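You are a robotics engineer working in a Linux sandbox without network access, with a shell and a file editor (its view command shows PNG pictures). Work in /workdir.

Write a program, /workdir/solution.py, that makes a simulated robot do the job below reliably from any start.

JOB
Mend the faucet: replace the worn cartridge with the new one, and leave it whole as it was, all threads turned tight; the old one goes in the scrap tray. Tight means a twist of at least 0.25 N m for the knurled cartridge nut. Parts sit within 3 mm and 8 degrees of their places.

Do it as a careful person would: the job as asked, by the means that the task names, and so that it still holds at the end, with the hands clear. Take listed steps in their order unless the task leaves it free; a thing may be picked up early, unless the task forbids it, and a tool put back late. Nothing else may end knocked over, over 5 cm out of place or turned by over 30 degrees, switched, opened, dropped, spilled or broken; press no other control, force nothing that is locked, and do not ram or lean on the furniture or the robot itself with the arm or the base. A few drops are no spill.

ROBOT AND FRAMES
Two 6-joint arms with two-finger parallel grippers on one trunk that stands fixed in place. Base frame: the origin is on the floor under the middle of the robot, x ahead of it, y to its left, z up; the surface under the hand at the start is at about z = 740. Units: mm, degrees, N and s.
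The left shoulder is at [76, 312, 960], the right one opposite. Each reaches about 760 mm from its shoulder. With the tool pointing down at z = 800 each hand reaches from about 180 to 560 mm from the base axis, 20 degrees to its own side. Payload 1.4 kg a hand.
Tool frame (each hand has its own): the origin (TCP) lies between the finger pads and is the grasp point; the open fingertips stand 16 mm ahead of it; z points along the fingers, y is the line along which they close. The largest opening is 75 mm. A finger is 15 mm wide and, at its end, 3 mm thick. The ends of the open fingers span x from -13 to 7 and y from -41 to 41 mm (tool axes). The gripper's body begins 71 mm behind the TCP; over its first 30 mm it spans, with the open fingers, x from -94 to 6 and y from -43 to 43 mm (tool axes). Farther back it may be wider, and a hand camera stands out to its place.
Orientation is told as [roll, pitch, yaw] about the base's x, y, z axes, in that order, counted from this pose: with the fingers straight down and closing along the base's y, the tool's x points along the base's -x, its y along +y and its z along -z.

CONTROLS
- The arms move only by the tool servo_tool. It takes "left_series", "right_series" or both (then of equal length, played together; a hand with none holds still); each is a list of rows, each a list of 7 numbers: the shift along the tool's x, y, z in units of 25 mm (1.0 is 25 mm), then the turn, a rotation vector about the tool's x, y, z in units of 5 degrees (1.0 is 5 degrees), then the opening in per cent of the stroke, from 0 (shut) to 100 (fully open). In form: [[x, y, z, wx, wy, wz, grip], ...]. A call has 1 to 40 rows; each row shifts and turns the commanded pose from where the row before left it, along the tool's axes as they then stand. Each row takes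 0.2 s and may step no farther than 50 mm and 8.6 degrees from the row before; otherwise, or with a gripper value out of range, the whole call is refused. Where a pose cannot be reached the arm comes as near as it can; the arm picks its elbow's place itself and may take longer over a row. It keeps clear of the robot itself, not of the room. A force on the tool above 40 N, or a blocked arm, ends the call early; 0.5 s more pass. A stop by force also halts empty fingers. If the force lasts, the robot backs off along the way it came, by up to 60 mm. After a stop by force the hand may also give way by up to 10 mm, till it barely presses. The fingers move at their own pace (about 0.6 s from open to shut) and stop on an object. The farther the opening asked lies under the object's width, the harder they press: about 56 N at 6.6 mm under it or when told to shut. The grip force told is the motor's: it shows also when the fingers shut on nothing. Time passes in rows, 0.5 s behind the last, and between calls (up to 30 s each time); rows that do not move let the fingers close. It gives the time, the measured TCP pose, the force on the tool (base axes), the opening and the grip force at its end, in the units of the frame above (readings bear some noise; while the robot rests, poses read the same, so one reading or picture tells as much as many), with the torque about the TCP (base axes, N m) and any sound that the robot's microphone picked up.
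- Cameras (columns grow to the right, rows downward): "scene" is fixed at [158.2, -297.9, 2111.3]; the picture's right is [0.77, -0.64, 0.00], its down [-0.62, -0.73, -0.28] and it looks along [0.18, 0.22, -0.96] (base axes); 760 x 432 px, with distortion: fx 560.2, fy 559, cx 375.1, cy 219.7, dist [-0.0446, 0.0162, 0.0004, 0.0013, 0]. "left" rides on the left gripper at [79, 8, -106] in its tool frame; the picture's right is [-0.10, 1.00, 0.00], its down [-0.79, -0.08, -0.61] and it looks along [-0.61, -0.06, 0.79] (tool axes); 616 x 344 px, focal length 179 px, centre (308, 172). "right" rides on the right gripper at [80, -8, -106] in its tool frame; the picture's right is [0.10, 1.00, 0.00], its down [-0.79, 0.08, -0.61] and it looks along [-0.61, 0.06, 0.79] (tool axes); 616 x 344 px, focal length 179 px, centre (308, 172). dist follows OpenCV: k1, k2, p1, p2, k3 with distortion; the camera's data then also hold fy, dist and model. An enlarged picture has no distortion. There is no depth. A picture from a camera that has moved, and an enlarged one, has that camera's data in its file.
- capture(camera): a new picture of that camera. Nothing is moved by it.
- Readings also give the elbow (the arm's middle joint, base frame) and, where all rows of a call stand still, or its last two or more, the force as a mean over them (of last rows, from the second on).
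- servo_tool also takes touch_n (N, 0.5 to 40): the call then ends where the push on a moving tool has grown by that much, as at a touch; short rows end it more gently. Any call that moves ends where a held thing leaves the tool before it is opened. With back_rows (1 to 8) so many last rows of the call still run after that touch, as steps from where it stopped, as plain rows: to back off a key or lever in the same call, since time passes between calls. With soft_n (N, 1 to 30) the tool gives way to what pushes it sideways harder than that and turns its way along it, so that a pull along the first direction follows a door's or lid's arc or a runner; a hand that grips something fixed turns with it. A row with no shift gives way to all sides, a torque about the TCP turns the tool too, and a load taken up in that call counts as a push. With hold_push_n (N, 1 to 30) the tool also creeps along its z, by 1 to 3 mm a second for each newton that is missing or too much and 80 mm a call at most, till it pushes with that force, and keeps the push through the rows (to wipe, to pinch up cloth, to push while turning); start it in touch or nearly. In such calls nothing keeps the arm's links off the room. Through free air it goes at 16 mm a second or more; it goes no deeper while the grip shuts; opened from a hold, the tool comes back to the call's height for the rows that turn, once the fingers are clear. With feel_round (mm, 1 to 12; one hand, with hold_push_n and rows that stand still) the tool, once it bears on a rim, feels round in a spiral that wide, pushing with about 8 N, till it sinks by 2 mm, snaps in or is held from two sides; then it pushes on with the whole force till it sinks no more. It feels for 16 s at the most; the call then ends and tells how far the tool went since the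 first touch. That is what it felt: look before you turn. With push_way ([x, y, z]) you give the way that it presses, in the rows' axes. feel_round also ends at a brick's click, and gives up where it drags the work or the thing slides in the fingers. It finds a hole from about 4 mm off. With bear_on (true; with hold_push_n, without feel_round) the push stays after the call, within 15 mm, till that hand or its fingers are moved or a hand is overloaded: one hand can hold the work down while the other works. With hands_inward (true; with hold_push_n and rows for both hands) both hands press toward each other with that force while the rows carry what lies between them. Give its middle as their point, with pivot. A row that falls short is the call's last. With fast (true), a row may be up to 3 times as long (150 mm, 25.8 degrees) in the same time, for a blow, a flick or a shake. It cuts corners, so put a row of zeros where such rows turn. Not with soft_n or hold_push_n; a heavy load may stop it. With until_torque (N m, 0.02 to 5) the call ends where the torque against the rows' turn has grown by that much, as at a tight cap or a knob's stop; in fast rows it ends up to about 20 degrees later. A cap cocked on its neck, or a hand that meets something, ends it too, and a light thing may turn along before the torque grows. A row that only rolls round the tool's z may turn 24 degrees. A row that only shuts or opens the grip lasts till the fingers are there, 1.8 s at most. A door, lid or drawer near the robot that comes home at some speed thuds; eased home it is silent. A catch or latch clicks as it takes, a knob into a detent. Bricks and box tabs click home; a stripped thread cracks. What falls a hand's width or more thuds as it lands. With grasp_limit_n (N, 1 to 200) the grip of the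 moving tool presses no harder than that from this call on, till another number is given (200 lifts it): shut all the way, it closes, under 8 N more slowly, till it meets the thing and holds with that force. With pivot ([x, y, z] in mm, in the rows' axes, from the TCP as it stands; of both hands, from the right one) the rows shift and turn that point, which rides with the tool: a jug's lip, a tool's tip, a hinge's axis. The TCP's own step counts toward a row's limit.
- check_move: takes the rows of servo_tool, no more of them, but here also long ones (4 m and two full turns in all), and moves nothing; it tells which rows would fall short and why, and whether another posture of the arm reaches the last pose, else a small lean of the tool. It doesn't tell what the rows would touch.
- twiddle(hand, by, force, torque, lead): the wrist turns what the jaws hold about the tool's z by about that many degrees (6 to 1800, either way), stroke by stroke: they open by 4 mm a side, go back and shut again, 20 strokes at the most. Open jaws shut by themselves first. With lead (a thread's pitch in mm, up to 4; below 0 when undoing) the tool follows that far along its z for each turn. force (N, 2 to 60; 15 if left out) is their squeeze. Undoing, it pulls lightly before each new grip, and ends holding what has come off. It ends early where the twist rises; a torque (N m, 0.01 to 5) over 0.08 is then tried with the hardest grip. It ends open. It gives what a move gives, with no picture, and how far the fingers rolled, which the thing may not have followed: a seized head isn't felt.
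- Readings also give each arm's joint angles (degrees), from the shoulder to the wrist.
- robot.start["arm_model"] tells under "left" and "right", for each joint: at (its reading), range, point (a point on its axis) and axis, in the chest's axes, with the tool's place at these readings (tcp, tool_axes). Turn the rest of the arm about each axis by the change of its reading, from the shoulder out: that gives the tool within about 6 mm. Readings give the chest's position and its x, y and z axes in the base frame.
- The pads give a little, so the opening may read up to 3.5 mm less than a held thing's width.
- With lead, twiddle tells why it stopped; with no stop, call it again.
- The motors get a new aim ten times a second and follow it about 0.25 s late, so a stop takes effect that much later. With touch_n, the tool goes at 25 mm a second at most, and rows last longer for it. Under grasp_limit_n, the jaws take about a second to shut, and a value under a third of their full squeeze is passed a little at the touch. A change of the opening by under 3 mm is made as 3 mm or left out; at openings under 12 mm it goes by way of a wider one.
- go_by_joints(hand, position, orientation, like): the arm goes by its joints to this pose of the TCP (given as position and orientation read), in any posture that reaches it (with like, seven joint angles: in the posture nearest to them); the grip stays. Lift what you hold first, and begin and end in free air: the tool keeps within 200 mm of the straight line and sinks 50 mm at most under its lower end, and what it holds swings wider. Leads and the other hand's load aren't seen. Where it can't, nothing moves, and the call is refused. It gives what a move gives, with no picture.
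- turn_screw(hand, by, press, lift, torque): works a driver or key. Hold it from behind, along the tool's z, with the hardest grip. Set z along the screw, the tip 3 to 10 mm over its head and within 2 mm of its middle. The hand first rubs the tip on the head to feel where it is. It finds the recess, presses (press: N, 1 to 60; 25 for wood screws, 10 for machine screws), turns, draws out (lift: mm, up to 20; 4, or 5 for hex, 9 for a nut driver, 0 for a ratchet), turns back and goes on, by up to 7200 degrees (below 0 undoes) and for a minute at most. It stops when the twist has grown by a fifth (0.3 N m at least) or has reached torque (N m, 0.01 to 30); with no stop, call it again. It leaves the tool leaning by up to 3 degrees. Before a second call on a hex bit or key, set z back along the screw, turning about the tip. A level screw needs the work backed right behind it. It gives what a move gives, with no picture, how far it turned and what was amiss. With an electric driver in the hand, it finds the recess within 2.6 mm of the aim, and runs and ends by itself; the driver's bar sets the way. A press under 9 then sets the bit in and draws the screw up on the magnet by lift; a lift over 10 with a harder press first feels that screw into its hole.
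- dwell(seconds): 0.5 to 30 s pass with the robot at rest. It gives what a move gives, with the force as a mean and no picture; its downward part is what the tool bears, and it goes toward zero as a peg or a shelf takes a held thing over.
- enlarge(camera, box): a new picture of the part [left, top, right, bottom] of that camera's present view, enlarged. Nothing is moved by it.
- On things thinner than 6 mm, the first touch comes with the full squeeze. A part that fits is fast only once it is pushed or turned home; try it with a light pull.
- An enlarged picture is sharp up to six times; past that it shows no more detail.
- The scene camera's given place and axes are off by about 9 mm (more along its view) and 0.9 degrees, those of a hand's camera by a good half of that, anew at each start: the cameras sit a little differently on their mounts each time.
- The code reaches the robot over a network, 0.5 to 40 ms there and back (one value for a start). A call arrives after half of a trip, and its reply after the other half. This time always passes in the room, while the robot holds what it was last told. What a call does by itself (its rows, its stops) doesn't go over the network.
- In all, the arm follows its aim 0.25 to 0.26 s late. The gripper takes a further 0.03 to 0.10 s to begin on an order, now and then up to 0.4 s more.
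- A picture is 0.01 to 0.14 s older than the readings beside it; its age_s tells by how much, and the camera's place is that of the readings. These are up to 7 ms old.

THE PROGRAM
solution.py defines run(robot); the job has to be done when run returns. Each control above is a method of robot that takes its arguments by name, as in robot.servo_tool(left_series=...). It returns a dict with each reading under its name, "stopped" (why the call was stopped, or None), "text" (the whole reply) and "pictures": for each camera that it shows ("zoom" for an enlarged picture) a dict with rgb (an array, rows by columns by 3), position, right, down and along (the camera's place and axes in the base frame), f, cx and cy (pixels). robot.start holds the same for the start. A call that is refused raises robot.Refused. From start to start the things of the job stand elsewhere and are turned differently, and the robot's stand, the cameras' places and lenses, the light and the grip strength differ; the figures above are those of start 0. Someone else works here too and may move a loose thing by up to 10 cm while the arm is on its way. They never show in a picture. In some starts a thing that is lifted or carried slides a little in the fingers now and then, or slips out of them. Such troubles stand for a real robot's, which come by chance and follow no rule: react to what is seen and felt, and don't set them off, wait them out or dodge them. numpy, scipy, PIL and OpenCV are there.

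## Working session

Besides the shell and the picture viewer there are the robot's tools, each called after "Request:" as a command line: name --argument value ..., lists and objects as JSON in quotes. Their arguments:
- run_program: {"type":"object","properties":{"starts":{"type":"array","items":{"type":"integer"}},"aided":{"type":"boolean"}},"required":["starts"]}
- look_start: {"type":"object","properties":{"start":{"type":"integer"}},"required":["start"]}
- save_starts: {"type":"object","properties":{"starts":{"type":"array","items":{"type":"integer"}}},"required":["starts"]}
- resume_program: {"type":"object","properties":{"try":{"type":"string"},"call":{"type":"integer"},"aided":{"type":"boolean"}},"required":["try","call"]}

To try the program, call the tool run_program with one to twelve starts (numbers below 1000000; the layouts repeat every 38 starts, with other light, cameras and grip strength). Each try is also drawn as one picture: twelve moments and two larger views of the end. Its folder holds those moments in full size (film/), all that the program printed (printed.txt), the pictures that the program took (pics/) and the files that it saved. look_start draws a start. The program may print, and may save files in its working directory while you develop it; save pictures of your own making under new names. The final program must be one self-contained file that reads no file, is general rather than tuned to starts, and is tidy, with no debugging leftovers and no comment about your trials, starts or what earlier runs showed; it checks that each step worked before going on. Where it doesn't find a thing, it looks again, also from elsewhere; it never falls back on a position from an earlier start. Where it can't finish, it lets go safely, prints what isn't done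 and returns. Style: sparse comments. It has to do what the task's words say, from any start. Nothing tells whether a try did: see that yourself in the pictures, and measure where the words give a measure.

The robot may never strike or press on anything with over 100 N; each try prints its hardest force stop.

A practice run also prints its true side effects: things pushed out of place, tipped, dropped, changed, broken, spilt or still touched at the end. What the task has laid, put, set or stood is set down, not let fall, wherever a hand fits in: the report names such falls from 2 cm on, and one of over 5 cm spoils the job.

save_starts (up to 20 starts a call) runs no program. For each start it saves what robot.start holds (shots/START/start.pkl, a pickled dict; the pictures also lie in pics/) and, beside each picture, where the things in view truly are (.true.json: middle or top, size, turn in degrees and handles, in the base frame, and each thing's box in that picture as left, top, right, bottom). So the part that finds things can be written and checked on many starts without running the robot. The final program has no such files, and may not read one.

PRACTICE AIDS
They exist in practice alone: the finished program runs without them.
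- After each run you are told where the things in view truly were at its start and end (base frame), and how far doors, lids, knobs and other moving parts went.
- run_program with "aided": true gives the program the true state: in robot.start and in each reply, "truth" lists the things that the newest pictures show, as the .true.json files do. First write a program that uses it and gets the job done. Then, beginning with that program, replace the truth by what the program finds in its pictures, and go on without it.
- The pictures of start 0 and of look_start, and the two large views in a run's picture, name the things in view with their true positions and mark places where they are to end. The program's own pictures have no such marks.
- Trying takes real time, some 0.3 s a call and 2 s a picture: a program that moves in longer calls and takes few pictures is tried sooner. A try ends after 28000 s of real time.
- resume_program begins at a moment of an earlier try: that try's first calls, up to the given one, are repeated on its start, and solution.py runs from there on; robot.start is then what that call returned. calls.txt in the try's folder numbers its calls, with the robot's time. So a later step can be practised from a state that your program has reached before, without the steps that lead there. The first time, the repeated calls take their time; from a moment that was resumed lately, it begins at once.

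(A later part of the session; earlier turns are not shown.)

View /tmp/m.png

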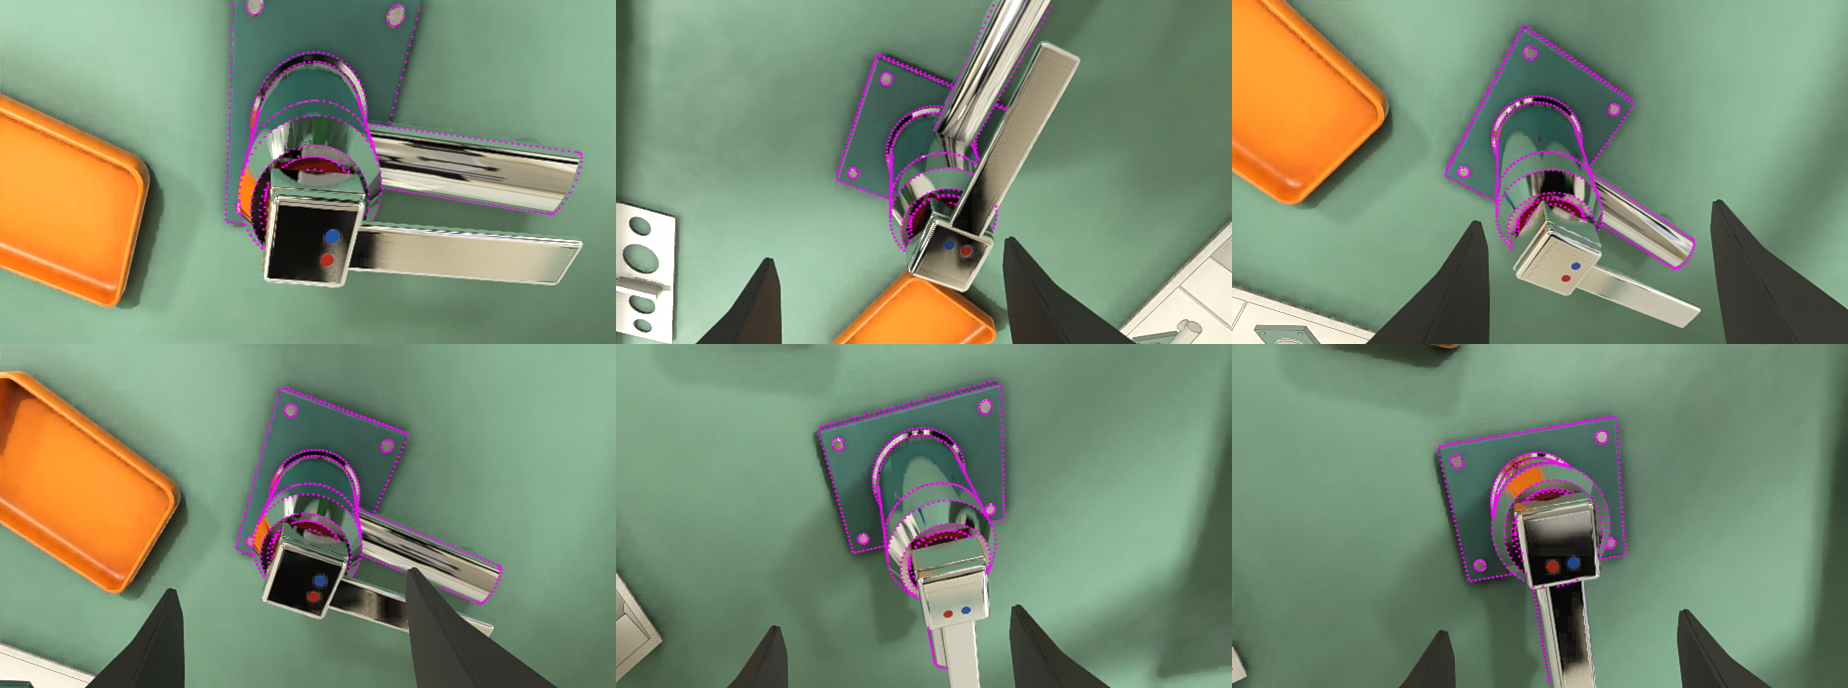

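```bash
cd /workdir; ls; ls src dev; wc -l src/*; cat src/a_geom.py
```

```text
dev
pics
runs
shots
solution.py
src
start0
dev:
base0.py
cal1.py
cal2.py
cal3.py
dims.py
kin.py
model_p.py
mont.py
vt.py

src:
a_geom.py
b_vision.py
c_parts.py
  180 src/a_geom.py
  152 src/b_vision.py
   36 src/c_parts.py
  368 total
"""Mend the faucet: take it apart, swap the cartridge, and put it together again.

Lengths are in mm and angles in degrees; poses are 4 x 4 matrices.
"""
import itertools
from collections import namedtuple

import cv2
import numpy as np
from scipy.spatial.transform import Rotation

TABLE = 740.0
UP = np.array([0.0, 0.0, 1.0])
TOOL_DOWN = np.diag([-1.0, 1.0, -1.0])


class Trouble(Exception):
    """A step that could not be done."""


# ---------------------------------------------------------------- poses

def rot(vector):
    return cv2.Rodrigues(np.radians(np.asarray(vector, float)))[0]


def pose(place=(0, 0, 0), turn=(0, 0, 0)):
    T = np.eye(4)
    T[:3, :3] = turn if np.ndim(turn) == 2 else rot(turn)
    T[:3, 3] = place
    return T


def inv(T):
    return pose(-T[:3, :3].T @ T[:3, 3], T[:3, :3].T)


def apply(T, points):
    return np.asarray(points, float) @ T[:3, :3].T + T[:3, 3]


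def between(A, B):
    """Shift and rotation vector that lead from A to B, in the axes of A."""
    D = inv(A) @ B
    return np.r_[D[:3, 3], Rotation.from_matrix(D[:3, :3]).as_rotvec(degrees=True)]


def stepped(T, step):
    return T @ pose(step[:3], step[3:])


def shifted(T, by):
    return pose(by) @ T


def spun(T, about, angle):
    """T turned about the vertical through a point."""
    return pose(about, (0, 0, angle)) @ pose(-np.asarray(about)) @ T


def upright(place, yaw=0.0):
    return pose(place, (0, 0, yaw))


def yaw_of(T):
    return float(np.degrees(np.arctan2(T[1, 0] - T[0, 1], T[0, 0] + T[1, 1])))


def tilt_of(T):
    return float(np.degrees(np.arccos(np.clip(T[2, 2], -1, 1))))


def wrap(angle, period=360.0):
    return (angle + period / 2) % period - period / 2


def norm(v):
    return float(np.linalg.norm(v))


def spread(*sigmas):
    return np.diag(np.square(np.array(sigmas, float)))


# ---------------------------------------------------------------- shapes

def line(a, b, weight, gap=2.0):
    """Edge samples as rows: point, tangent, weight."""
    a, b = np.array(a, float), np.array(b, float)
    n = max(2, int(norm(b - a) / gap))
    points = a + np.outer((np.arange(n) + 0.5) / n, b - a)
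    return np.c_[points, np.tile((b - a) / norm(b - a), (n, 1)), np.full(n, weight)]


def circle(radius, z, weight, x=0.0, y=0.0):
    n = max(12, int(radius * 2.6))
    a = np.arange(n) * 2 * np.pi / n
    c, s = np.cos(a), np.sin(a)
    return np.c_[x + radius * c, y + radius * s, np.full(n, z), -s, c, 0 * a, np.full(n, weight)]


class Round:
    """A turned solid. Its outline and its bore are lists of (radius, z, weight of that edge)."""

    def __init__(self, outline, bore=(), sides=1.0, at=np.eye(4)):
        self.outline, self.bore = np.array(outline, float), np.array(bore, float).reshape(-1, 3)
        self.sides, self.at, self.back = sides, at, inv(at)
        rims = [circle(*rim) for rim in [*outline, *bore] if rim[2]]
        self.rims = np.vstack(rims) if rims else np.zeros((0, 7))

    def edges(self, eye):
        eye = apply(self.back, eye)
        found = [self.rims]
        for (r0, z0, _), (r1, z1, _) in zip(self.outline, self.outline[1:]):
            if z1 - z0 < 3 or not self.sides:
                continue
            cosine = (r0 + (r1 - r0) * (eye[2] - z0) / (z1 - z0)) / max(norm(eye[:2]), 1e-6)
            for side in (-1, 1) if abs(cosine) < 0.95 else ():
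                a = np.arctan2(eye[1], eye[0]) + side * np.arccos(cosine)
                c, s = np.cos(a), np.sin(a)
                found.append(line((r0 * c, r0 * s, z0), (r1 * c, r1 * s, z1), self.sides, 2.5))
        e = np.vstack(found)
        return np.c_[apply(self.at, e[:, :3]), e[:, 3:6] @ self.at[:3, :3].T, e[:, 6]]

    def contains(self, points, skin=0.25):
        p = apply(self.back, points)
        r, z = np.hypot(p[..., 0], p[..., 1]), p[..., 2]
        low, high = self.outline[0, 1] + skin, self.outline[-1, 1] - skin
        inside = (z > low) & (z < high) & (r < np.interp(z + skin, self.outline[:, 1], self.outline[:, 0]) - skin)
        if len(self.bore):
            inside &= r > np.interp(z, self.bore[:, 1], self.bore[:, 0]) + skin
        return inside


class Block:
    """A box, with weights for its bottom, upright and top edges."""

    def __init__(self, low, high, weights, gap=2.0):
        self.low, self.high = np.array(low, float), np.array(high, float)
        (x0, y0, z0), (x1, y1, z1) = low, high
        ring = [(x0, y0), (x1, y0), (x1, y1), (x0, y1)]
        found = [np.zeros((0, 7))]
        for a, b in zip(ring, ring[1:] + ring[:1]):
            ends = [((*a, z0), (*b, z0)), ((*a, z0), (*a, z1)), ((*a, z1), (*b, z1))]
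            found += [line(*end, weight, gap) for end, weight in zip(ends, weights) if weight]
        self.lines = np.vstack(found)

    def edges(self, eye):
        return self.lines

    def contains(self, points, skin=0.25):
        return np.all((points > self.low + skin) & (points < self.high - skin), axis=-1)


class Marks:
    """Edges that are drawn on a surface."""

    def __init__(self, *samples):
        self.lines = np.vstack(samples)

    def edges(self, eye):
        return self.lines

    def contains(self, points, skin=0.25):
        return np.zeros(points.shape[:-1], bool)


def hidden(points, eye, solids):
    """Which points are hidden from the eye by the solids, given as (shape, pose)."""
    rays = eye - points
    rays /= np.linalg.norm(rays, axis=1)[:, None]
    steps = np.r_[0.7, 1.3, 2:30:1.5, 30:170:3.5]
    samples = points[:, None] + rays[:, None] * steps[:, None]
    blocked = np.zeros(len(points), bool)
    for shape, T in solids:
        local = apply(inv(T), samples)
        for piece in shape:
            blocked |= piece.contains(local).any(axis=1)
    return blocked
```

```bash
cd /workdir; cat src/b_vision.py; cat src/c_parts.py
```

```text
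# ---------------------------------------------------------------- fitting shapes to pictures

Fit = namedtuple('Fit', 'T cov match count')


class Picture:
    """A picture with its edges. Points are given in the camera's axes."""

    def __init__(self, shot):
        self.rgb = np.asarray(shot['rgb'])[..., :3].astype(np.float32)
        self.f, self.centre = float(shot['f']), np.array([shot['cx'], shot['cy']], float) - 0.5
        self.size = np.array(self.rgb.shape[1::-1])
        self.covered = np.zeros(self.rgb.shape[:2], np.uint8)
        smooth = cv2.GaussianBlur(16 * np.sqrt(self.rgb * (130 / max(np.median(self.rgb[..., 1]), 30)) + 8), (0, 0), 0.9)
        gx, gy = (cv2.Sobel(smooth, cv2.CV_32F, *d) / 8 for d in ((1, 0), (0, 1)))
        self.tensor = np.dstack([(gx * gx).sum(2), (gx * gy).sum(2), (gy * gy).sum(2)])
        self.maps = {}

    def project(self, points):
        return self.centre + self.f * points[..., :2] / np.maximum(points[..., 2:], 1.0)

    def rays(self, pixels):
        flat = (np.asarray(pixels, float) - self.centre) / self.f
        return np.concatenate([flat, np.ones_like(flat[..., :1])], axis=-1)

    def shows(self, pixels, border=3):
        inside = np.all((pixels >= border) & (pixels < self.size - 1 - border), axis=-1)
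        return inside & (self.at(self.covered, pixels) == 0)

    def at(self, image, pixels):
        u = np.clip(np.rint(pixels), 0, self.size - 1).astype(int)
        return image[u[..., 1], u[..., 0]]

    def edge_map(self, blur):
        """Edge strength for eight directions of the normal, spread over `blur` pixels."""
        if blur not in self.maps:
            xx, xy, yy = self.tensor.transpose(2, 0, 1)
            strength = np.sqrt(np.hypot(xx - yy, 2 * xy))
            strength = np.clip(strength - 0.6 * cv2.blur(strength, (9, 9)) - 0.5, 0, None)
            strength = strength / (strength + 2.5) * (self.covered == 0)
            twice = np.arctan2(2 * xy, xx - yy)
            disc = cv2.getStructuringElement(cv2.MORPH_ELLIPSE, (blur | 1, blur | 1))
            layers = [strength * np.clip(np.cos(twice - k * np.pi / 4), 0, 1) ** 3 for k in range(8)]
            self.maps[blur] = np.array([cv2.GaussianBlur(cv2.dilate(layer.astype(np.float32), disc), (0, 0), blur / 2.5)
                                        for layer in layers])
        return self.maps[blur]

    def edges_along(self, pixels, normals, reach):
        """Offsets and strengths of the edges met along each normal."""
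        steps = np.arange(-reach - 1, reach + 1.1, 0.5)
        at = (pixels[:, None] + normals[:, None] * steps[:, None]).astype(np.float32)
        t = cv2.remap(self.tensor, at[..., 0], at[..., 1], cv2.INTER_LINEAR, borderMode=cv2.BORDER_REPLICATE)
        nx, ny = normals[:, :1], normals[:, 1:]
        across = t[..., 0] * nx * nx + 2 * t[..., 1] * nx * ny + t[..., 2] * ny * ny
        g = np.sqrt(np.clip(across, 0, None))
        clean = across > 5 * (t[..., 0] + t[..., 2] - across)
        left, mid, right = g[:, :-4], g[:, 2:-2], g[:, 4:]
        peak = (mid >= g[:, 1:-3]) & (mid > g[:, 3:-1]) & clean[:, 2:-2] & (mid > 1.0)
        offsets = steps[2:-2] + np.clip(0.5 * (right - left) / np.maximum(2 * mid - left - right, 1e-3), -0.5, 0.5)
        return offsets, peak * (mid - 1.0) / (mid + 3.0)


def outline(picture, shape, T, others=()):
    """The visible edge samples of a shape at T; `others` are (shape, pose) that may hide it."""
    back = inv(T)
    e = np.vstack([piece.edges(back[:3, 3]) for piece in shape])
    e = e[picture.shows(picture.project(apply(T, e[:, :3])))]
    return e[~hidden(e[:, :3], back[:3, 3], [(shape, np.eye(4))] + [(s, back @ S) for s, S in others])]


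def linearised(picture, e, T):
    """Pixels and normals of edge samples, and how the pixels move with a step of T."""
    p = apply(T, e[:, :3])
    pixels = picture.project(p)
    by_point = np.zeros((len(p), 2, 3))
    by_point[:, 0, 0] = by_point[:, 1, 1] = 1
    by_point[:, :, 2] = -p[:, :2] / p[:, 2:]
    by_shift = by_point * (picture.f / p[:, 2, None, None]) @ T[:3, :3]
    along = np.einsum('nij,nj->ni', by_shift, e[:, 3:6])
    normals = along[:, ::-1] * (1, -1) / (np.linalg.norm(along, axis=1)[:, None] + 1e-9)
    return pixels, normals, np.concatenate([by_shift, np.radians(np.cross(e[:, None, :3], by_shift))], axis=2)


def guesses(picture, e, T, cov, keep):
    """Poses within the spread `cov` round T at which the edges roughly fit."""
    e = e[np.linspace(0, len(e) - 1, min(len(e), 220)).astype(int)]
    pixels, normals, J = linearised(picture, e, T)
    layer = np.rint(np.arctan2(normals[:, 1], normals[:, 0]) / (np.pi / 8)).astype(int) % 8
    root = np.linalg.cholesky(cov + 1e-6 * np.eye(6))
    sway, axes = np.linalg.eigh(root.T @ np.einsum('nia,nib->ab', J, J) @ root / len(e))
    sway = np.sqrt(np.clip(sway, 1e-9, None))
    blur = next((b for b in (2, 3, 5, 8) if np.prod(np.maximum(1, 2.5 * sway / b)) < 500), 12)
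    draws = np.random.default_rng(0).standard_normal((6, 6000)).T * 1.3

    def scores(z, blur):
        u = pixels + (J.reshape(-1, 6) @ (root @ axes @ z.T)).T.reshape(len(z), -1, 2)
        u = np.clip(np.rint(u), 0, picture.size - 1).astype(int)
        fit = picture.edge_map(blur)[layer, u[..., 1], u[..., 0]] @ e[:, 6] / e[:, 6].sum()
        return fit * np.exp(-0.012 * (z * z).sum(1))

    z = draws * np.minimum(1, sway / blur)
    ranked, found = z[np.argsort(-scores(z, blur))[:400]], []
    while len(ranked) and len(found) < keep:
        best = ranked[0]
        ranked = ranked[np.linalg.norm((ranked - best) * sway, axis=1) > 2.5 * blur]
        for fine in (blur, max(2, blur // 2), 2):
            z = np.vstack([best, best + draws[:300] * np.minimum(0.5, 0.7 * fine / sway)])
            best = z[np.argmax(scores(z, fine))]
        found.append(stepped(T, root @ axes @ best))
    return found


def refine(picture, shape, T, prior, cov, others=()):
    """Pull the shape from T onto the picture's edges, held by the prior pose with its spread."""
    hold = np.linalg.inv(cov + 1e-6 * np.eye(6))
    for widths in ((3.0, 3.0, 2.0), (2.0, 1.4, 1.4), (1.0, 1.0, 1.0)):
        e = outline(picture, shape, T, others)
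        if len(e) < 12:
            return Fit(T, cov, 0.0, 0.0)
        pixels, normals, J = linearised(picture, e, T)
        A = np.einsum('ni,nia->na', normals, J)
        offsets, strength = picture.edges_along(pixels, normals, int(3 * widths[0]) + 1)
        away, step = between(prior, T), np.zeros(6)
        for width in widths:
            pull = strength * np.exp(-0.5 * ((offsets - (A @ step)[:, None]) / width) ** 2)
            total = pull.sum(1)
            aim = (pull * offsets).sum(1) / (total + 1e-9)
            met = total / (total + 0.15)
            weight = e[:, 6] * met / (2.5 * width) ** 2
            info = A.T @ (A * weight[:, None]) + hold
            step = np.linalg.solve(info, A.T @ (weight * aim) - hold @ away)
        T = stepped(T, step)
    return Fit(T, np.linalg.inv(info), float(met @ e[:, 6] / e[:, 6].sum()), float(met @ e[:, 6]))


def locate(picture, shape, priors, cov, others=(), keep=3):
    """The best fit of a shape near any of the prior poses, which are in the camera's axes."""
    best, best_score = Fit(priors[0], cov, 0.0, 0.0), -np.inf
    for prior in priors:
        e = outline(picture, shape, prior, others)
        if len(e) < 12:
            continue
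        for T in guesses(picture, e, prior, cov, keep):
            fit = refine(picture, shape, T, prior, cov, others)
            away = between(prior, fit.T)
            score = fit.count / max(e[:, 6].sum(), fit.count / max(fit.match, 1e-6))
            score -= 0.002 * away @ np.linalg.solve(cov + 1e-6 * np.eye(6), away)
            if score > best_score:
                best, best_score = fit, score
    return best


# ---------------------------------------------------------------- the faucet and its parts
# Each has its origin in the middle of its foot; spout, lug and blade point along its y.

BODY = [
    Block((-55, -42, 0), (55, 42, 8.2), (0.3, 0, 1), 3),
    Marks(*[circle(3.6, 9.6, 2, x, y) for x in (-45.05, 45.05) for y in (-32.2, 32.2)]),
    Round([(30.1, 9.3, 0.5), (30.1, 11.3, 0), (26.8, 11.31, 0.7), (26.8, 85.65, 1)], sides=0.4),
    Round([(20.5, 86, 0.3), (20.5, 95.7, 1)], [(17.9, 86, 0), (17.9, 95.7, 1)]),
    Round([(12, 20, 0), (12, 114, 0.2)], sides=0.2, at=pose((0, 0, 44.5), (-80, 0, 0)))]
STEM = Block((-4.9, -4.9, 54.1), (4.9, 4.9, 75.7), (1, 1, 1), 1.3)
BARREL = Round([(17.5, 0, 1), (17.5, 7.1, 1), (17.5, 35.1, 1), (16.5, 35.8, 0.3), (12, 35.81, 0.5), (12, 53, 1), (11, 54.1, 0.5)])
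LUG = Block((-2.5, 17, 26), (2.5, 19.9, 34.9), (1, 1, 1), 1.2)
RING = [Round([(16.55, 0, 1), (16.55, 10.55, 1)], [(12.6, 0, 1), (12.6, 10.55, 1)])]
NUT = [Round([(23.85, 0, 0.7), (23.85, 14.7, 1)], [(20.6, 0, 0.5), (20.6, 11.4, 0), (12.4, 11.5, 1), (12.4, 14.7, 1)])]
DOME = [Round([(26.85, 0, 0.5), (26.85, 20.3, 0.7), (21.3, 32, 1.5)], [(24.7, 0, 0.5), (24.7, 20.3, 0), (17.9, 32, 1.5)], sides=0.5)]
LEVER = [
    Block((-15, -15, 0), (15, 15, 16.6), (1, 0.7, 0.5)),
    Block((-14.2, -14.2, 16.6), (14.2, 14.2, 23.3), (0, 0, 0.8)),
    Block((-7.6, 15, 18), (7.6, 86, 22.5), (0.4, 0, 0.6), 3),
    Marks(*[circle(2.45, 23.6, 2, x, 6.7) for x in (-4.05, 4.05)])]


class Placed:
    """A piece of a shape, set at a pose within a larger shape."""

    def __init__(self, piece, at):
        self.piece, self.at, self.back = piece, at, inv(at)

    def edges(self, eye):
        e = self.piece.edges(apply(self.back, eye))
        return np.c_[apply(self.at, e[:, :3]), e[:, 3:6] @ self.at[:3, :3].T, e[:, 6]]

    def contains(self, points, skin=0.25):
        return self.piece.contains(apply(self.back, points), skin)
```

```bash
cd /workdir; cat dev/base0.py; cat dev/vt.py; cat dev/dims.py
```

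```text
import numpy as np, time, pickle
from scipy.spatial.transform import Rotation as Rot
np.set_printoptions(precision=2, suppress=True, linewidth=200)
DOWN=np.diag([-1.,1.,-1.])
def ori(rpy): return Rot.from_euler('xyz',rpy,degrees=True).as_matrix()@DOWN
def rpy(R): return Rot.from_matrix(R@DOWN.T).as_euler('xyz',degrees=True)
class Arm:
    def __init__(s,robot,side):
        s.r=robot; s.side=side; s.take(robot.start if side+'_position' in robot.start else robot.dwell(seconds=0.5)); s.cp=s.p.copy(); s.cR=s.R.copy(); s.g=min(100,s.w/0.75) if s.last[side+'_gripper_force']<3 else 0
    def take(s,d):
        s.last=d
        s.p=np.array(d[s.side+'_position'],float); s.R=ori(d[s.side+'_orientation']); s.w=d[s.side+'_grip_width']
        s.f=np.array(d[s.side+'_wrist_force']); s.t=np.array(d[s.side+'_torque']); s.q=np.array(d[s.side+'_joint angles'])
    def rows(s,p,R,g=None,step=30,astep=6):
        g=s.g if g is None else g
        dv=Rot.from_matrix(s.cR.T@R).as_rotvec(degrees=True); dp=np.array(p)-s.cp
        n=int(max(1,np.ceil(np.linalg.norm(dp)/step),np.ceil(np.linalg.norm(dv)/astep)))
        out=[]
        for i in range(n):
            Ri=s.cR@Rot.from_rotvec(dv*i/n,degrees=True).as_matrix()
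            out.append([*map(float,Ri.T@dp/n/25),*map(float,dv/n/5),float(g)])
        return out
    def go(s,p,R=None,g=None,step=30,astep=6,pad=0,**kw):
        R=s.cR if R is None else R
        rows=s.rows(p,R,g,step,astep)
        if g is not None: s.g=g
        rows+= [[0,0,0,0,0,0,float(s.g)]]*pad
        while rows:
            d=s.r.servo_tool(**{s.side+'_series':rows[:40]},**kw); rows=rows[40:]
            if d['stopped']: break
        s.take(d); s.cp=np.array(p,float); s.cR=R
        s.show()
        return d
    def show(s,tag=''):
        if getattr(s,"quiet",0) and not tag: return
        d=s.last
        print(tag,'t',d['time_s'],'cmd',s.cp,rpy(s.cR),'at',s.p,rpy(s.R),'F',s.f,'T',s.t,'w',s.w,d[s.side+'_gripper_force'],d['stopped'])
def proj(pic,P):
    v=np.asarray(P,float)-pic['position']
    z=v@np.array(pic['along'])
    return np.stack([pic['cx']+pic['f']*(v@np.array(pic['right']))/z, pic['cy']+pic['f']*(v@np.array(pic['down']))/z],-1)
CAM={'left':(np.array([79,8,-106.]),np.array([[-0.10,1,0],[-0.79,-0.08,-0.61],[-0.61,-0.06,0.79]])),'right':(np.array([80,-8,-106.]),np.array([[0.10,1,0],[-0.79,0.08,-0.61],[-0.61,0.06,0.79]]))}
def zoom(A,P,k=3):
    c,M=CAM[A.side]
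    v=M@(A.R.T@(np.array(P)-A.p)-c)
    u=np.array([308,172])+179.1*v[:2]/v[2]
    h=np.array([308,172])/k
    u=np.clip(u,h,np.array([616,344])-h)
    d=A.r.enlarge(camera=A.side,box=[float(x) for x in (*(u-h),*(u+h))])
    return d
def tr(d,*names):
    for t in d.get('truth',[]):
        if 'centre' in t and (not names or any(n in t['name'] for n in names)): print('   TRUE',t['name'],t['centre'],t['size'],'yaw',t['yaw'],'tilt',t['tilt'],t['foot_top_z'])
def find(d,name):
    return [t for t in d['truth'] if t['name']==name and 'centre' in t][0]
class Kin:
    def __init__(s,start,side):
        m=start['arm_model'][side]; k=[0,1,3,4,5,6]
        s.at=np.array(m['at'])[k]; s.rng=np.array(m['range'])[k]
        s.pt=np.array(m['point'])[k]+start['chest position']; s.ax=np.array(m['axis'])[k]
        s.ax/=np.linalg.norm(s.ax,axis=1)[:,None]
        s.tcp=np.array(m['tcp'])+start['chest position']; s.T=Rot.from_matrix(np.array(m['tool_axes']).T).as_matrix()
    def fk(s,q):
        R=np.eye(3); t=np.zeros(3); P=[];A=[]
        for i in range(6):
            P.append(R@s.pt[i]+t); A.append(R@s.ax[i])
            Q=Rot.from_rotvec(s.ax[i]*np.radians(q[i]-s.at[i])).as_matrix()
            t=R@(s.pt[i]-Q@s.pt[i])+t; R=R@Q
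        return R@s.tcp+t,R@s.T,np.array(P),np.array(A)
    def ik(s,p,R,q0=None):
        q=np.array([0,30,70,80,90,0.]) if q0 is None else np.array(q0,float)
        for _ in range(40):
            pp,RR,P,A=s.fk(q)
            e=np.r_[p-pp,200*Rot.from_matrix(R@RR.T).as_rotvec()]
            if np.abs(e).max()<0.05: return q
            J=np.vstack([np.cross(A,pp-P).T,200*A.T])
            dq=np.degrees(np.linalg.solve(J.T@J+25*np.eye(6),J.T@e))
            q=q+dq*min(1,25/np.abs(dq).max())
        return None
    def margin(s,q): return -99 if q is None else min((q-s.rng[:,0]).min(),(s.rng[:,1]-q).min())
def fine(A,p,R=None,n=3,tol=0.6):
    R=A.cR if R is None else R
    p=np.array(p,float)
    A.go(p,R)
    for i in range(n):
        e=p-A.p; er=Rot.from_matrix(R@A.R.T).as_rotvec()
        if np.linalg.norm(e)<tol: break
        A.go(A.cp+e*0.8,Rot.from_rotvec(er*0.7).as_matrix()@A.cR)
def sync(A):
    A.cp=A.p.copy(); A.cR=A.R.copy()
def side(Rr,P):
    Rr.go([350,-200,870],ori([0,0,80])@Rot.from_euler('y',-50,degrees=True).as_matrix())
    Rr.go(np.array(P)+[-30,-200,0],ori([0,0,80])@Rot.from_euler('y',-55,degrees=True).as_matrix())
def extra(d):
    keys=('time_s','left_','right_','chest','left joints','right joints')
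    print('   TXT',[l for l in d['text'].split('\n') if not l.startswith(keys)])

def jump(A,p,R):
    d=A.r.go_by_joints(hand=A.side,position=[float(x) for x in p],orientation=[float(x) for x in rpy(R)],like=[float(x) for x in A.q])
    A.take(d); A.cp=np.array(p,float); A.cR=R; A.show('jump'); return d
def put(L,xy,name):
    L.go([*xy,920]); L.go([*xy,790])
    d=L.go([*xy,740],step=3,touch_n=4); tr(d,name)
    sync(L)
    L.go(L.cp,g=min(100,L.w/.75+20),pad=2)
    L.go(L.cp+[0,0,50])
    d=zoom(L,[*xy,750],3); tr(d,name)
    L.go(L.cp+[0,0,100],g=100)
import sys,json,glob,os,pickle,time
import numpy as np, cv2
from PIL import Image
np.set_printoptions(precision=2,suppress=True,linewidth=200)
def load_src(*names):
    g={}
    exec(compile(''.join(open(f'/workdir/src/{n}.py').read() for n in names),'src','exec'),g); return g
def shot(run,n):
    f=glob.glob(f'/workdir/runs/{run}*/pics/{n:03d}_*.png')[0]
    d=json.load(open(f[:-4]+'.json')); d['rgb']=np.array(Image.open(f).convert('RGB')); return d
def campose(d):
    T=np.eye(4); T[:3,:3]=np.array([d['right'],d['down'],d['along']]).T
    u,_,v=np.linalg.svd(T[:3,:3]); T[:3,:3]=u@v; T[:3,3]=d['position']; return T
def draw(pic,items,k=2,text=''):
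    im=cv2.resize(pic.rgb.astype(np.uint8),None,fx=k,fy=k,interpolation=cv2.INTER_CUBIC)
    cols=[(255,0,255),(0,255,255),(255,255,0),(255,128,0)]
    for i,u in enumerate(items):
        for p in u: cv2.circle(im,(int(((p[0]+.5)*k-.5)*16),int(((p[1]+.5)*k-.5)*16)),int(10*k),cols[i%4],-1,cv2.LINE_AA,4)
    cv2.putText(im,text,(4,16),cv2.FONT_HERSHEY_SIMPLEX,0.5,(255,255,0),1,cv2.LINE_AA)
    return im
def sheet(ims,cols=2,out='/tmp/m.png'):
    h=max(i.shape[0] for i in ims); w=max(i.shape[1] for i in ims)
    W=np.zeros((h*((len(ims)+cols-1)//cols),w*cols,3),np.uint8)
    for k,i in enumerate(ims): W[k//cols*h:k//cols*h+i.shape[0],k%cols*w:k%cols*w+i.shape[1]]=i
    Image.fromarray(W).save(out)
import sys; sys.path.insert(0,'/workdir/dev')
from vt import *
globals().update(load_src('a_geom','b_vision'))
def fit_dims(build,p0,sig,obs,widths=(4,3,2,1.5,1,1,1),verbose=True):
    """obs: dicts with pic,key(args for build),T,group(optional shared pose id),cov,prior"""
    names=list(p0); p=np.array([p0[k] for k in names],float); pp=p.copy(); S=np.array([sig.get(k,1.0) for k in names])
    groups=sorted({o.setdefault('group',str(i)) for i,o in enumerate(obs)}); n=len(p); N=n+6*len(groups)
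    for width in widths:
        H=np.zeros((N,N)); b=np.zeros(N); H[:n,:n]=np.diag(1/S**2); b[:n]=(pp-p)/S**2
        seen=set(); st=[]
        for o in obs:
            P=o['pic']; T=o['T']; eye=inv(T)[:3,3]; g=n+6*groups.index(o['group'])
            sh=build(dict(zip(names,p)),o['key']); e=np.vstack([s.edges(eye) for s in sh])
            ok=P.shows(P.project(apply(T,e[:,:3])))&~hidden(e[:,:3],eye,[(sh,np.eye(4))]+[(s,inv(T)@Sx) for s,Sx in o.get('others',[])])
            u,nm,J=linearised(P,e[ok],T); A=np.zeros((ok.sum(),N)); A[:,g:g+6]=np.einsum('ni,nia->na',nm,J)
            for k in range(n):
                if S[k]<1e-2: continue
                for eps in (1e-3,-1e-3):
                    q=p.copy(); q[k]+=eps; e2=np.vstack([s.edges(eye) for s in build(dict(zip(names,q)),o['key'])])
                    if e2.shape==e.shape: A[:,k]=np.einsum('ni,ni->n',A[:,g:g+3],(e2-e)[ok,:3]/eps); break
            off,s=P.edges_along(u,nm,int(3*width)+1)
            pull=s*np.exp(-.5*(off/width)**2); tot=pull.sum(1); aim=(pull*off).sum(1)/(tot+1e-9); met=tot/(tot+.15); w=e[ok,6]*met/(1.5*width)**2
            H+=A.T@(A*w[:,None]); b+=A.T@(w*aim); o['match']=met@e[ok,6]/e[ok,6].sum(); o['u']=u; o['met']=met
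            if g not in seen:
                seen.add(g); hold=np.linalg.inv(o['cov']); H[g:g+6,g:g+6]+=hold; b[g:g+6]-=hold@between(o['prior'],T)
        x=np.linalg.solve(H,b); x*=1.3 if width>1 else 1; p=p+x[:n]
        for o in obs: g=n+6*groups.index(o['group']); o['T']=stepped(o['T'],x[g:g+6])
    sd=np.sqrt(np.diag(np.linalg.inv(H)))[:n]
    if verbose: print('  '.join(f'{k}={v:.2f}({s:.2f})' for k,v,s in zip(names,p,sd))); print('match',np.array([o['match'] for o in obs]))
    return dict(zip(names,map(float,p)))
def show(obs,k=1.5,cols=2):
    sheet([draw(o['pic'],[o['u'][o['met']>.4],o['u'][o['met']<=.4]],k,str(o.get('tag',''))) for o in obs],cols)
def mount(side):
    s=1 if side=='left' else -1
    M=np.array([[-0.10*s,1,0],[-0.79,-0.08*s,-0.61],[-0.61,-0.06*s,0.79]]).T; u,_,v=np.linalg.svd(M)
    return pose((79.5,8*s,-106),u@v)
def fingers(w):
    L=[]
    for s in (-1,1):
        y=lambda t:s*(w/2+t)
        L+=[line((5.62,y(3.41),13),(5.86,y(7.54),-10.84),1,1),line((5.86,y(7.54),-10.84),(5.96,y(22.16),-46),1,1.5),
            line((4,y(.06),16.81),(-7,y(-.06),15.58),1,1),line((-10,y(-.3),11.14),(-45,y(1.81),-27.28),1,1.5),line((6.29,y(0.6),15.52),(6.29,y(1.6),15.52),3,0.3)]
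    return [Marks(*L)]
def cover(P,toolT,w):
    for s in (-1,1):
        y=lambda t:s*(w/2+t)
        poly=[(7,y(3.5),17),(6.5,y(8.5),-10.5),(6.5,y(28),-56),(6.5,y(28),-75),(-85,y(2),-71),(-8,y(-1),16),(6,y(-1),17.5)]
        cv2.fillPoly(P.covered,[np.rint(P.project(apply(toolT,poly))).astype(np.int32)],1)
    poly=[(6.5,-70,-60),(6.5,70,-60),(6.5,70,-150),(6.5,-70,-150)]
    cv2.fillPoly(P.covered,[np.rint(P.project(apply(toolT,poly))).astype(np.int32)],1)
MT={}
def toolT(s,side):
    if (s,side) not in MT:
        log=pickle.load(open(f'/workdir/runs/027_start{s}/fing.pkl','rb')); _,w,d=log[0 if side=='left' else 3]
        MT[s,side]=locate(Picture(d),fingers(w),[inv(mount(side))],spread(5,5,5,.35,.35,.35)).T
    return MT[s,side]
def prep(d,s=5,w=75):
    side='right' if abs(d['along'][2])<0.3 else 'left'
    P=Picture(d); tT=toolT(s,side); cover(P,tT,w)
    C=campose(d)@inv(mount(side))@inv(tT)
    return P,C,side
```

```bash
cd /workdir; cat solution.py | tail -50; cat dev/cal3.py; cat dev/kin.py; ls runs
```

```text
    def ik(s,p,R,q0=None):
        q=np.array([0,30,70,80,90,0.]) if q0 is None else np.array(q0,float)
        for _ in range(40):
            pp,RR,P,A=s.fk(q)
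            e=np.r_[p-pp,200*Rot.from_matrix(R@RR.T).as_rotvec()]
            if np.abs(e).max()<0.05: return q
            J=np.vstack([np.cross(A,pp-P).T,200*A.T])
            dq=np.degrees(np.linalg.solve(J.T@J+25*np.eye(6),J.T@e))
            q=q+dq*min(1,25/np.abs(dq).max())
        return None
    def margin(s,q): return -99 if q is None else min((q-s.rng[:,0]).min(),(s.rng[:,1]-q).min())
def fine(A,p,R=None,n=3,tol=0.6):
    R=A.cR if R is None else R
    p=np.array(p,float)
    A.go(p,R)
    for i in range(n):
        e=p-A.p; er=Rot.from_matrix(R@A.R.T).as_rotvec()
        if np.linalg.norm(e)<tol: break
        A.go(A.cp+e*0.8,Rot.from_rotvec(er*0.7).as_matrix()@A.cR)
def sync(A):
    A.cp=A.p.copy(); A.cR=A.R.copy()
def side(Rr,P):
    Rr.go([350,-200,870],ori([0,0,80])@Rot.from_euler('y',-50,degrees=True).as_matrix())
    Rr.go(np.array(P)+[-30,-200,0],ori([0,0,80])@Rot.from_euler('y',-55,degrees=True).as_matrix())
def extra(d):
    keys=('time_s','left_','right_','chest','left joints','right joints')
    print('   TXT',[l for l in d['text'].split('\n') if not l.startswith(keys)])

def jump(A,p,R):
    d=A.r.go_by_joints(hand=A.side,position=[float(x) for x in p],orientation=[float(x) for x in rpy(R)],like=[float(x) for x in A.q])
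    A.take(d); A.cp=np.array(p,float); A.cR=R; return d
def put(L,xy,name):
    L.go([*xy,920]); L.go([*xy,790])
    d=L.go([*xy,740],step=3,touch_n=4); tr(d,name)
    sync(L)
    L.go(L.cp,g=min(100,L.w/.75+20),pad=2)
    L.go(L.cp+[0,0,50])
    d=zoom(L,[*xy,750],3); tr(d,name)
    L.go(L.cp+[0,0,100],g=100)
def tilt(yaw,t): return ori([0,0,yaw])@Rot.from_euler('y',t,degrees=True).as_matrix()
def run(robot):
    L=Arm(robot,'left'); Rr=Arm(robot,'right'); L.quiet=1; Rr.quiet=1
    log=[]
    jump(Rr,[400,-250,930],tilt(0,-10)); jump(L,[400,420,980],tilt(30,-10))
    for A in (L,Rr):
        for g in (100,50,10):
            A.go(A.cp,g=g,pad=3)
            p=robot.enlarge(camera=A.side,box=[208,128,408,240])['pictures']['zoom']
            log.append((A.side,A.w,p))
    pickle.dump(log,open('fing.pkl','wb'))
import sys,pickle,cv2,numpy as np
sys.path.insert(0,'/workdir/dev')
from base0 import *
from scipy.optimize import least_squares
data=pickle.load(open('/tmp/caldata.pkl','rb'))
F=np.array([425,230,0.])
def pts(g):
    sx,sy,sz,dx,dy,dz=g
    return F+np.array([[-sx,-sy,sz],[-sx,sy,sz],[sx,-sy,sz],[sx,sy,sz],[dx,dy,dz],[-dx,dy,dz]])
def cam(K,d,pic,x,mode):
    q=np.array(d['left_joint angles'])[[0,1,3,4,5,6]]
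    p0,R0,P,A=K.fk(q)
    pr=np.array(d['left_position']);Rr=ori(d['left_orientation'])
    dq=x[:6].copy()
    if mode>=1:
        com=p0+R0@[-30,0,-110]
        tau=np.array([A[i]@np.cross(com-P[i],[0,0,-1.]) for i in range(6)])
        dq=dq+x[12:18]*tau/100
    if mode>=2:
        dq=dq+x[18:24]*np.tanh(tau/5)
    p1,R1,_,_=K.fk(q+dq)
    dR=R1@R0.T
    Rt=dR@Rr; pt=pr+p1-p0
    C=np.array([pic['right'],pic['down'],pic['along']]).T
    ct=Rr.T@(pic['position']-pr); Ct=Rr.T@C
    return pt+Rt@(ct+x[6:9]), Rt@Rot.from_rotvec(x[9:12],degrees=True).as_matrix()@Ct, pt-pr, Rot.from_matrix(dR).as_rotvec(degrees=True)
for mode in (0,1,2):
    N=24
    Ks=[Kin(st,'left') for st,_ in data]
    def res(x):
        X=pts(x[:6]); r=[]
        for j,(st,obs) in enumerate(data):
            xx=x[6+j*N:6+(j+1)*N]
            for d,pic,o in obs:
                c,C,_,_=cam(Ks[j],d,pic,xx,mode)
                for k,u in o.items():
                    v=C.T@(X[k]-c); r+=list((pic['f']*v[:2]/v[2]+[pic['cx'],pic['cy']]-u))
            r+=list(xx/np.r_[[3]*6,[4]*3,[0.6]*3,[2]*6,[2]*6]*0.5)
        r.append((x[2]-749)/2)
        return np.array(r)
    x0=np.r_[45,30,749,4,8,882,np.zeros(2*N)]
    s=least_squares(res,x0,loss='soft_l1')
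    print('mode',mode,'rms',np.sqrt(np.mean(s.fun**2)),np.median(np.abs(s.fun)),s.x[:6])
    for j in range(2):
        xx=s.x[6+j*N:6+(j+1)*N]; print(' dq',xx[:6],'cam',xx[6:12],'comp',xx[12:18],'back',xx[18:])
        for d,pic,o in data[j][1][:4]: print('    ',cam(Ks[j],d,pic,xx,mode)[2:])
import numpy as np, pickle
from scipy.spatial.transform import Rotation as Rot
np.set_printoptions(precision=2, suppress=True, linewidth=200)
DOWN=np.diag([-1.,1.,-1.])
def ori(rpy): return Rot.from_euler('xyz',rpy,degrees=True).as_matrix()@DOWN
class Kin:
    def __init__(s,start,side):
        m=start['arm_model'][side]; k=[0,1,3,4,5,6]
        s.at=np.array(m['at'])[k]; s.rng=np.array(m['range'])[k]
        s.pt=np.array(m['point'])[k]+start['chest position']; s.ax=np.array(m['axis'])[k]
        s.ax/=np.linalg.norm(s.ax,axis=1)[:,None]
        s.tcp=np.array(m['tcp'])+start['chest position']; s.T=Rot.from_matrix(np.array(m['tool_axes']).T).as_matrix()
    def fk(s,q):
        R=np.eye(3); t=np.zeros(3); P=[];A=[]
        for i in range(6):
            P.append(R@s.pt[i]+t); A.append(R@s.ax[i])
            Q=Rot.from_rotvec(s.ax[i]*np.radians(q[i]-s.at[i])).as_matrix()
            t=R@(s.pt[i]-Q@s.pt[i])+t; R=R@Q
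        return R@s.tcp+t,R@s.T,np.array(P),np.array(A)
    def ik(s,p,R,q0=None):
        q=np.array([0,30,70,80,90,0.]) if q0 is None else np.array(q0,float)
        for _ in range(40):
            pp,RR,P,A=s.fk(q)
            e=np.r_[p-pp,200*Rot.from_matrix(R@RR.T).as_rotvec()]
            if np.abs(e).max()<0.05: return q
            J=np.vstack([np.cross(A,pp-P).T,200*A.T])
            dq=np.degrees(np.linalg.solve(J.T@J+25*np.eye(6),J.T@e))
            q=q+dq*min(1,25/np.abs(dq).max())
        return None
    def margin(s,q): return -99 if q is None else min((q-s.rng[:,0]).min(),(s.rng[:,1]-q).min())
if __name__=='__main__':
    st=pickle.load(open('shots/0/start.pkl','rb'))
    K=Kin(st,'left')
    print(K.fk([7.1, 25.9, 67.7, 86.2, 90.1, 7.2])[:2])
    print(K.fk([0,0,90,90,90,0]))
    for xy in ([525,130],[525,330],[475,180],[425,230],[425,330]):
        for yaw in (-90,-60,-30,0,30,60,90):
            print(xy,yaw,[ (z,round(float(K.margin(K.ik(np.array([*xy,z]),ori([0,0,yaw]))),),1)) for z in (760,800,830,860,890,920,950)], K.ik(np.array([*xy,860]),ori([0,0,yaw])))
002_start0
003_start0
004_start5
005_start5
005_start6
006_start5
007_start5
008_start5
009_start5
010_start5
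011_start5
012_start5
013_start5
014_start5
015_start5
016_start5
017_start5
018_start5
019_start5
020_start5
021_start5
022_start5
023_start5
024_start5
025_start5
026_start0
026_start6
027_start0
027_start1
027_start2
027_start3
027_start4
027_start5
027_start6
027_start7
```

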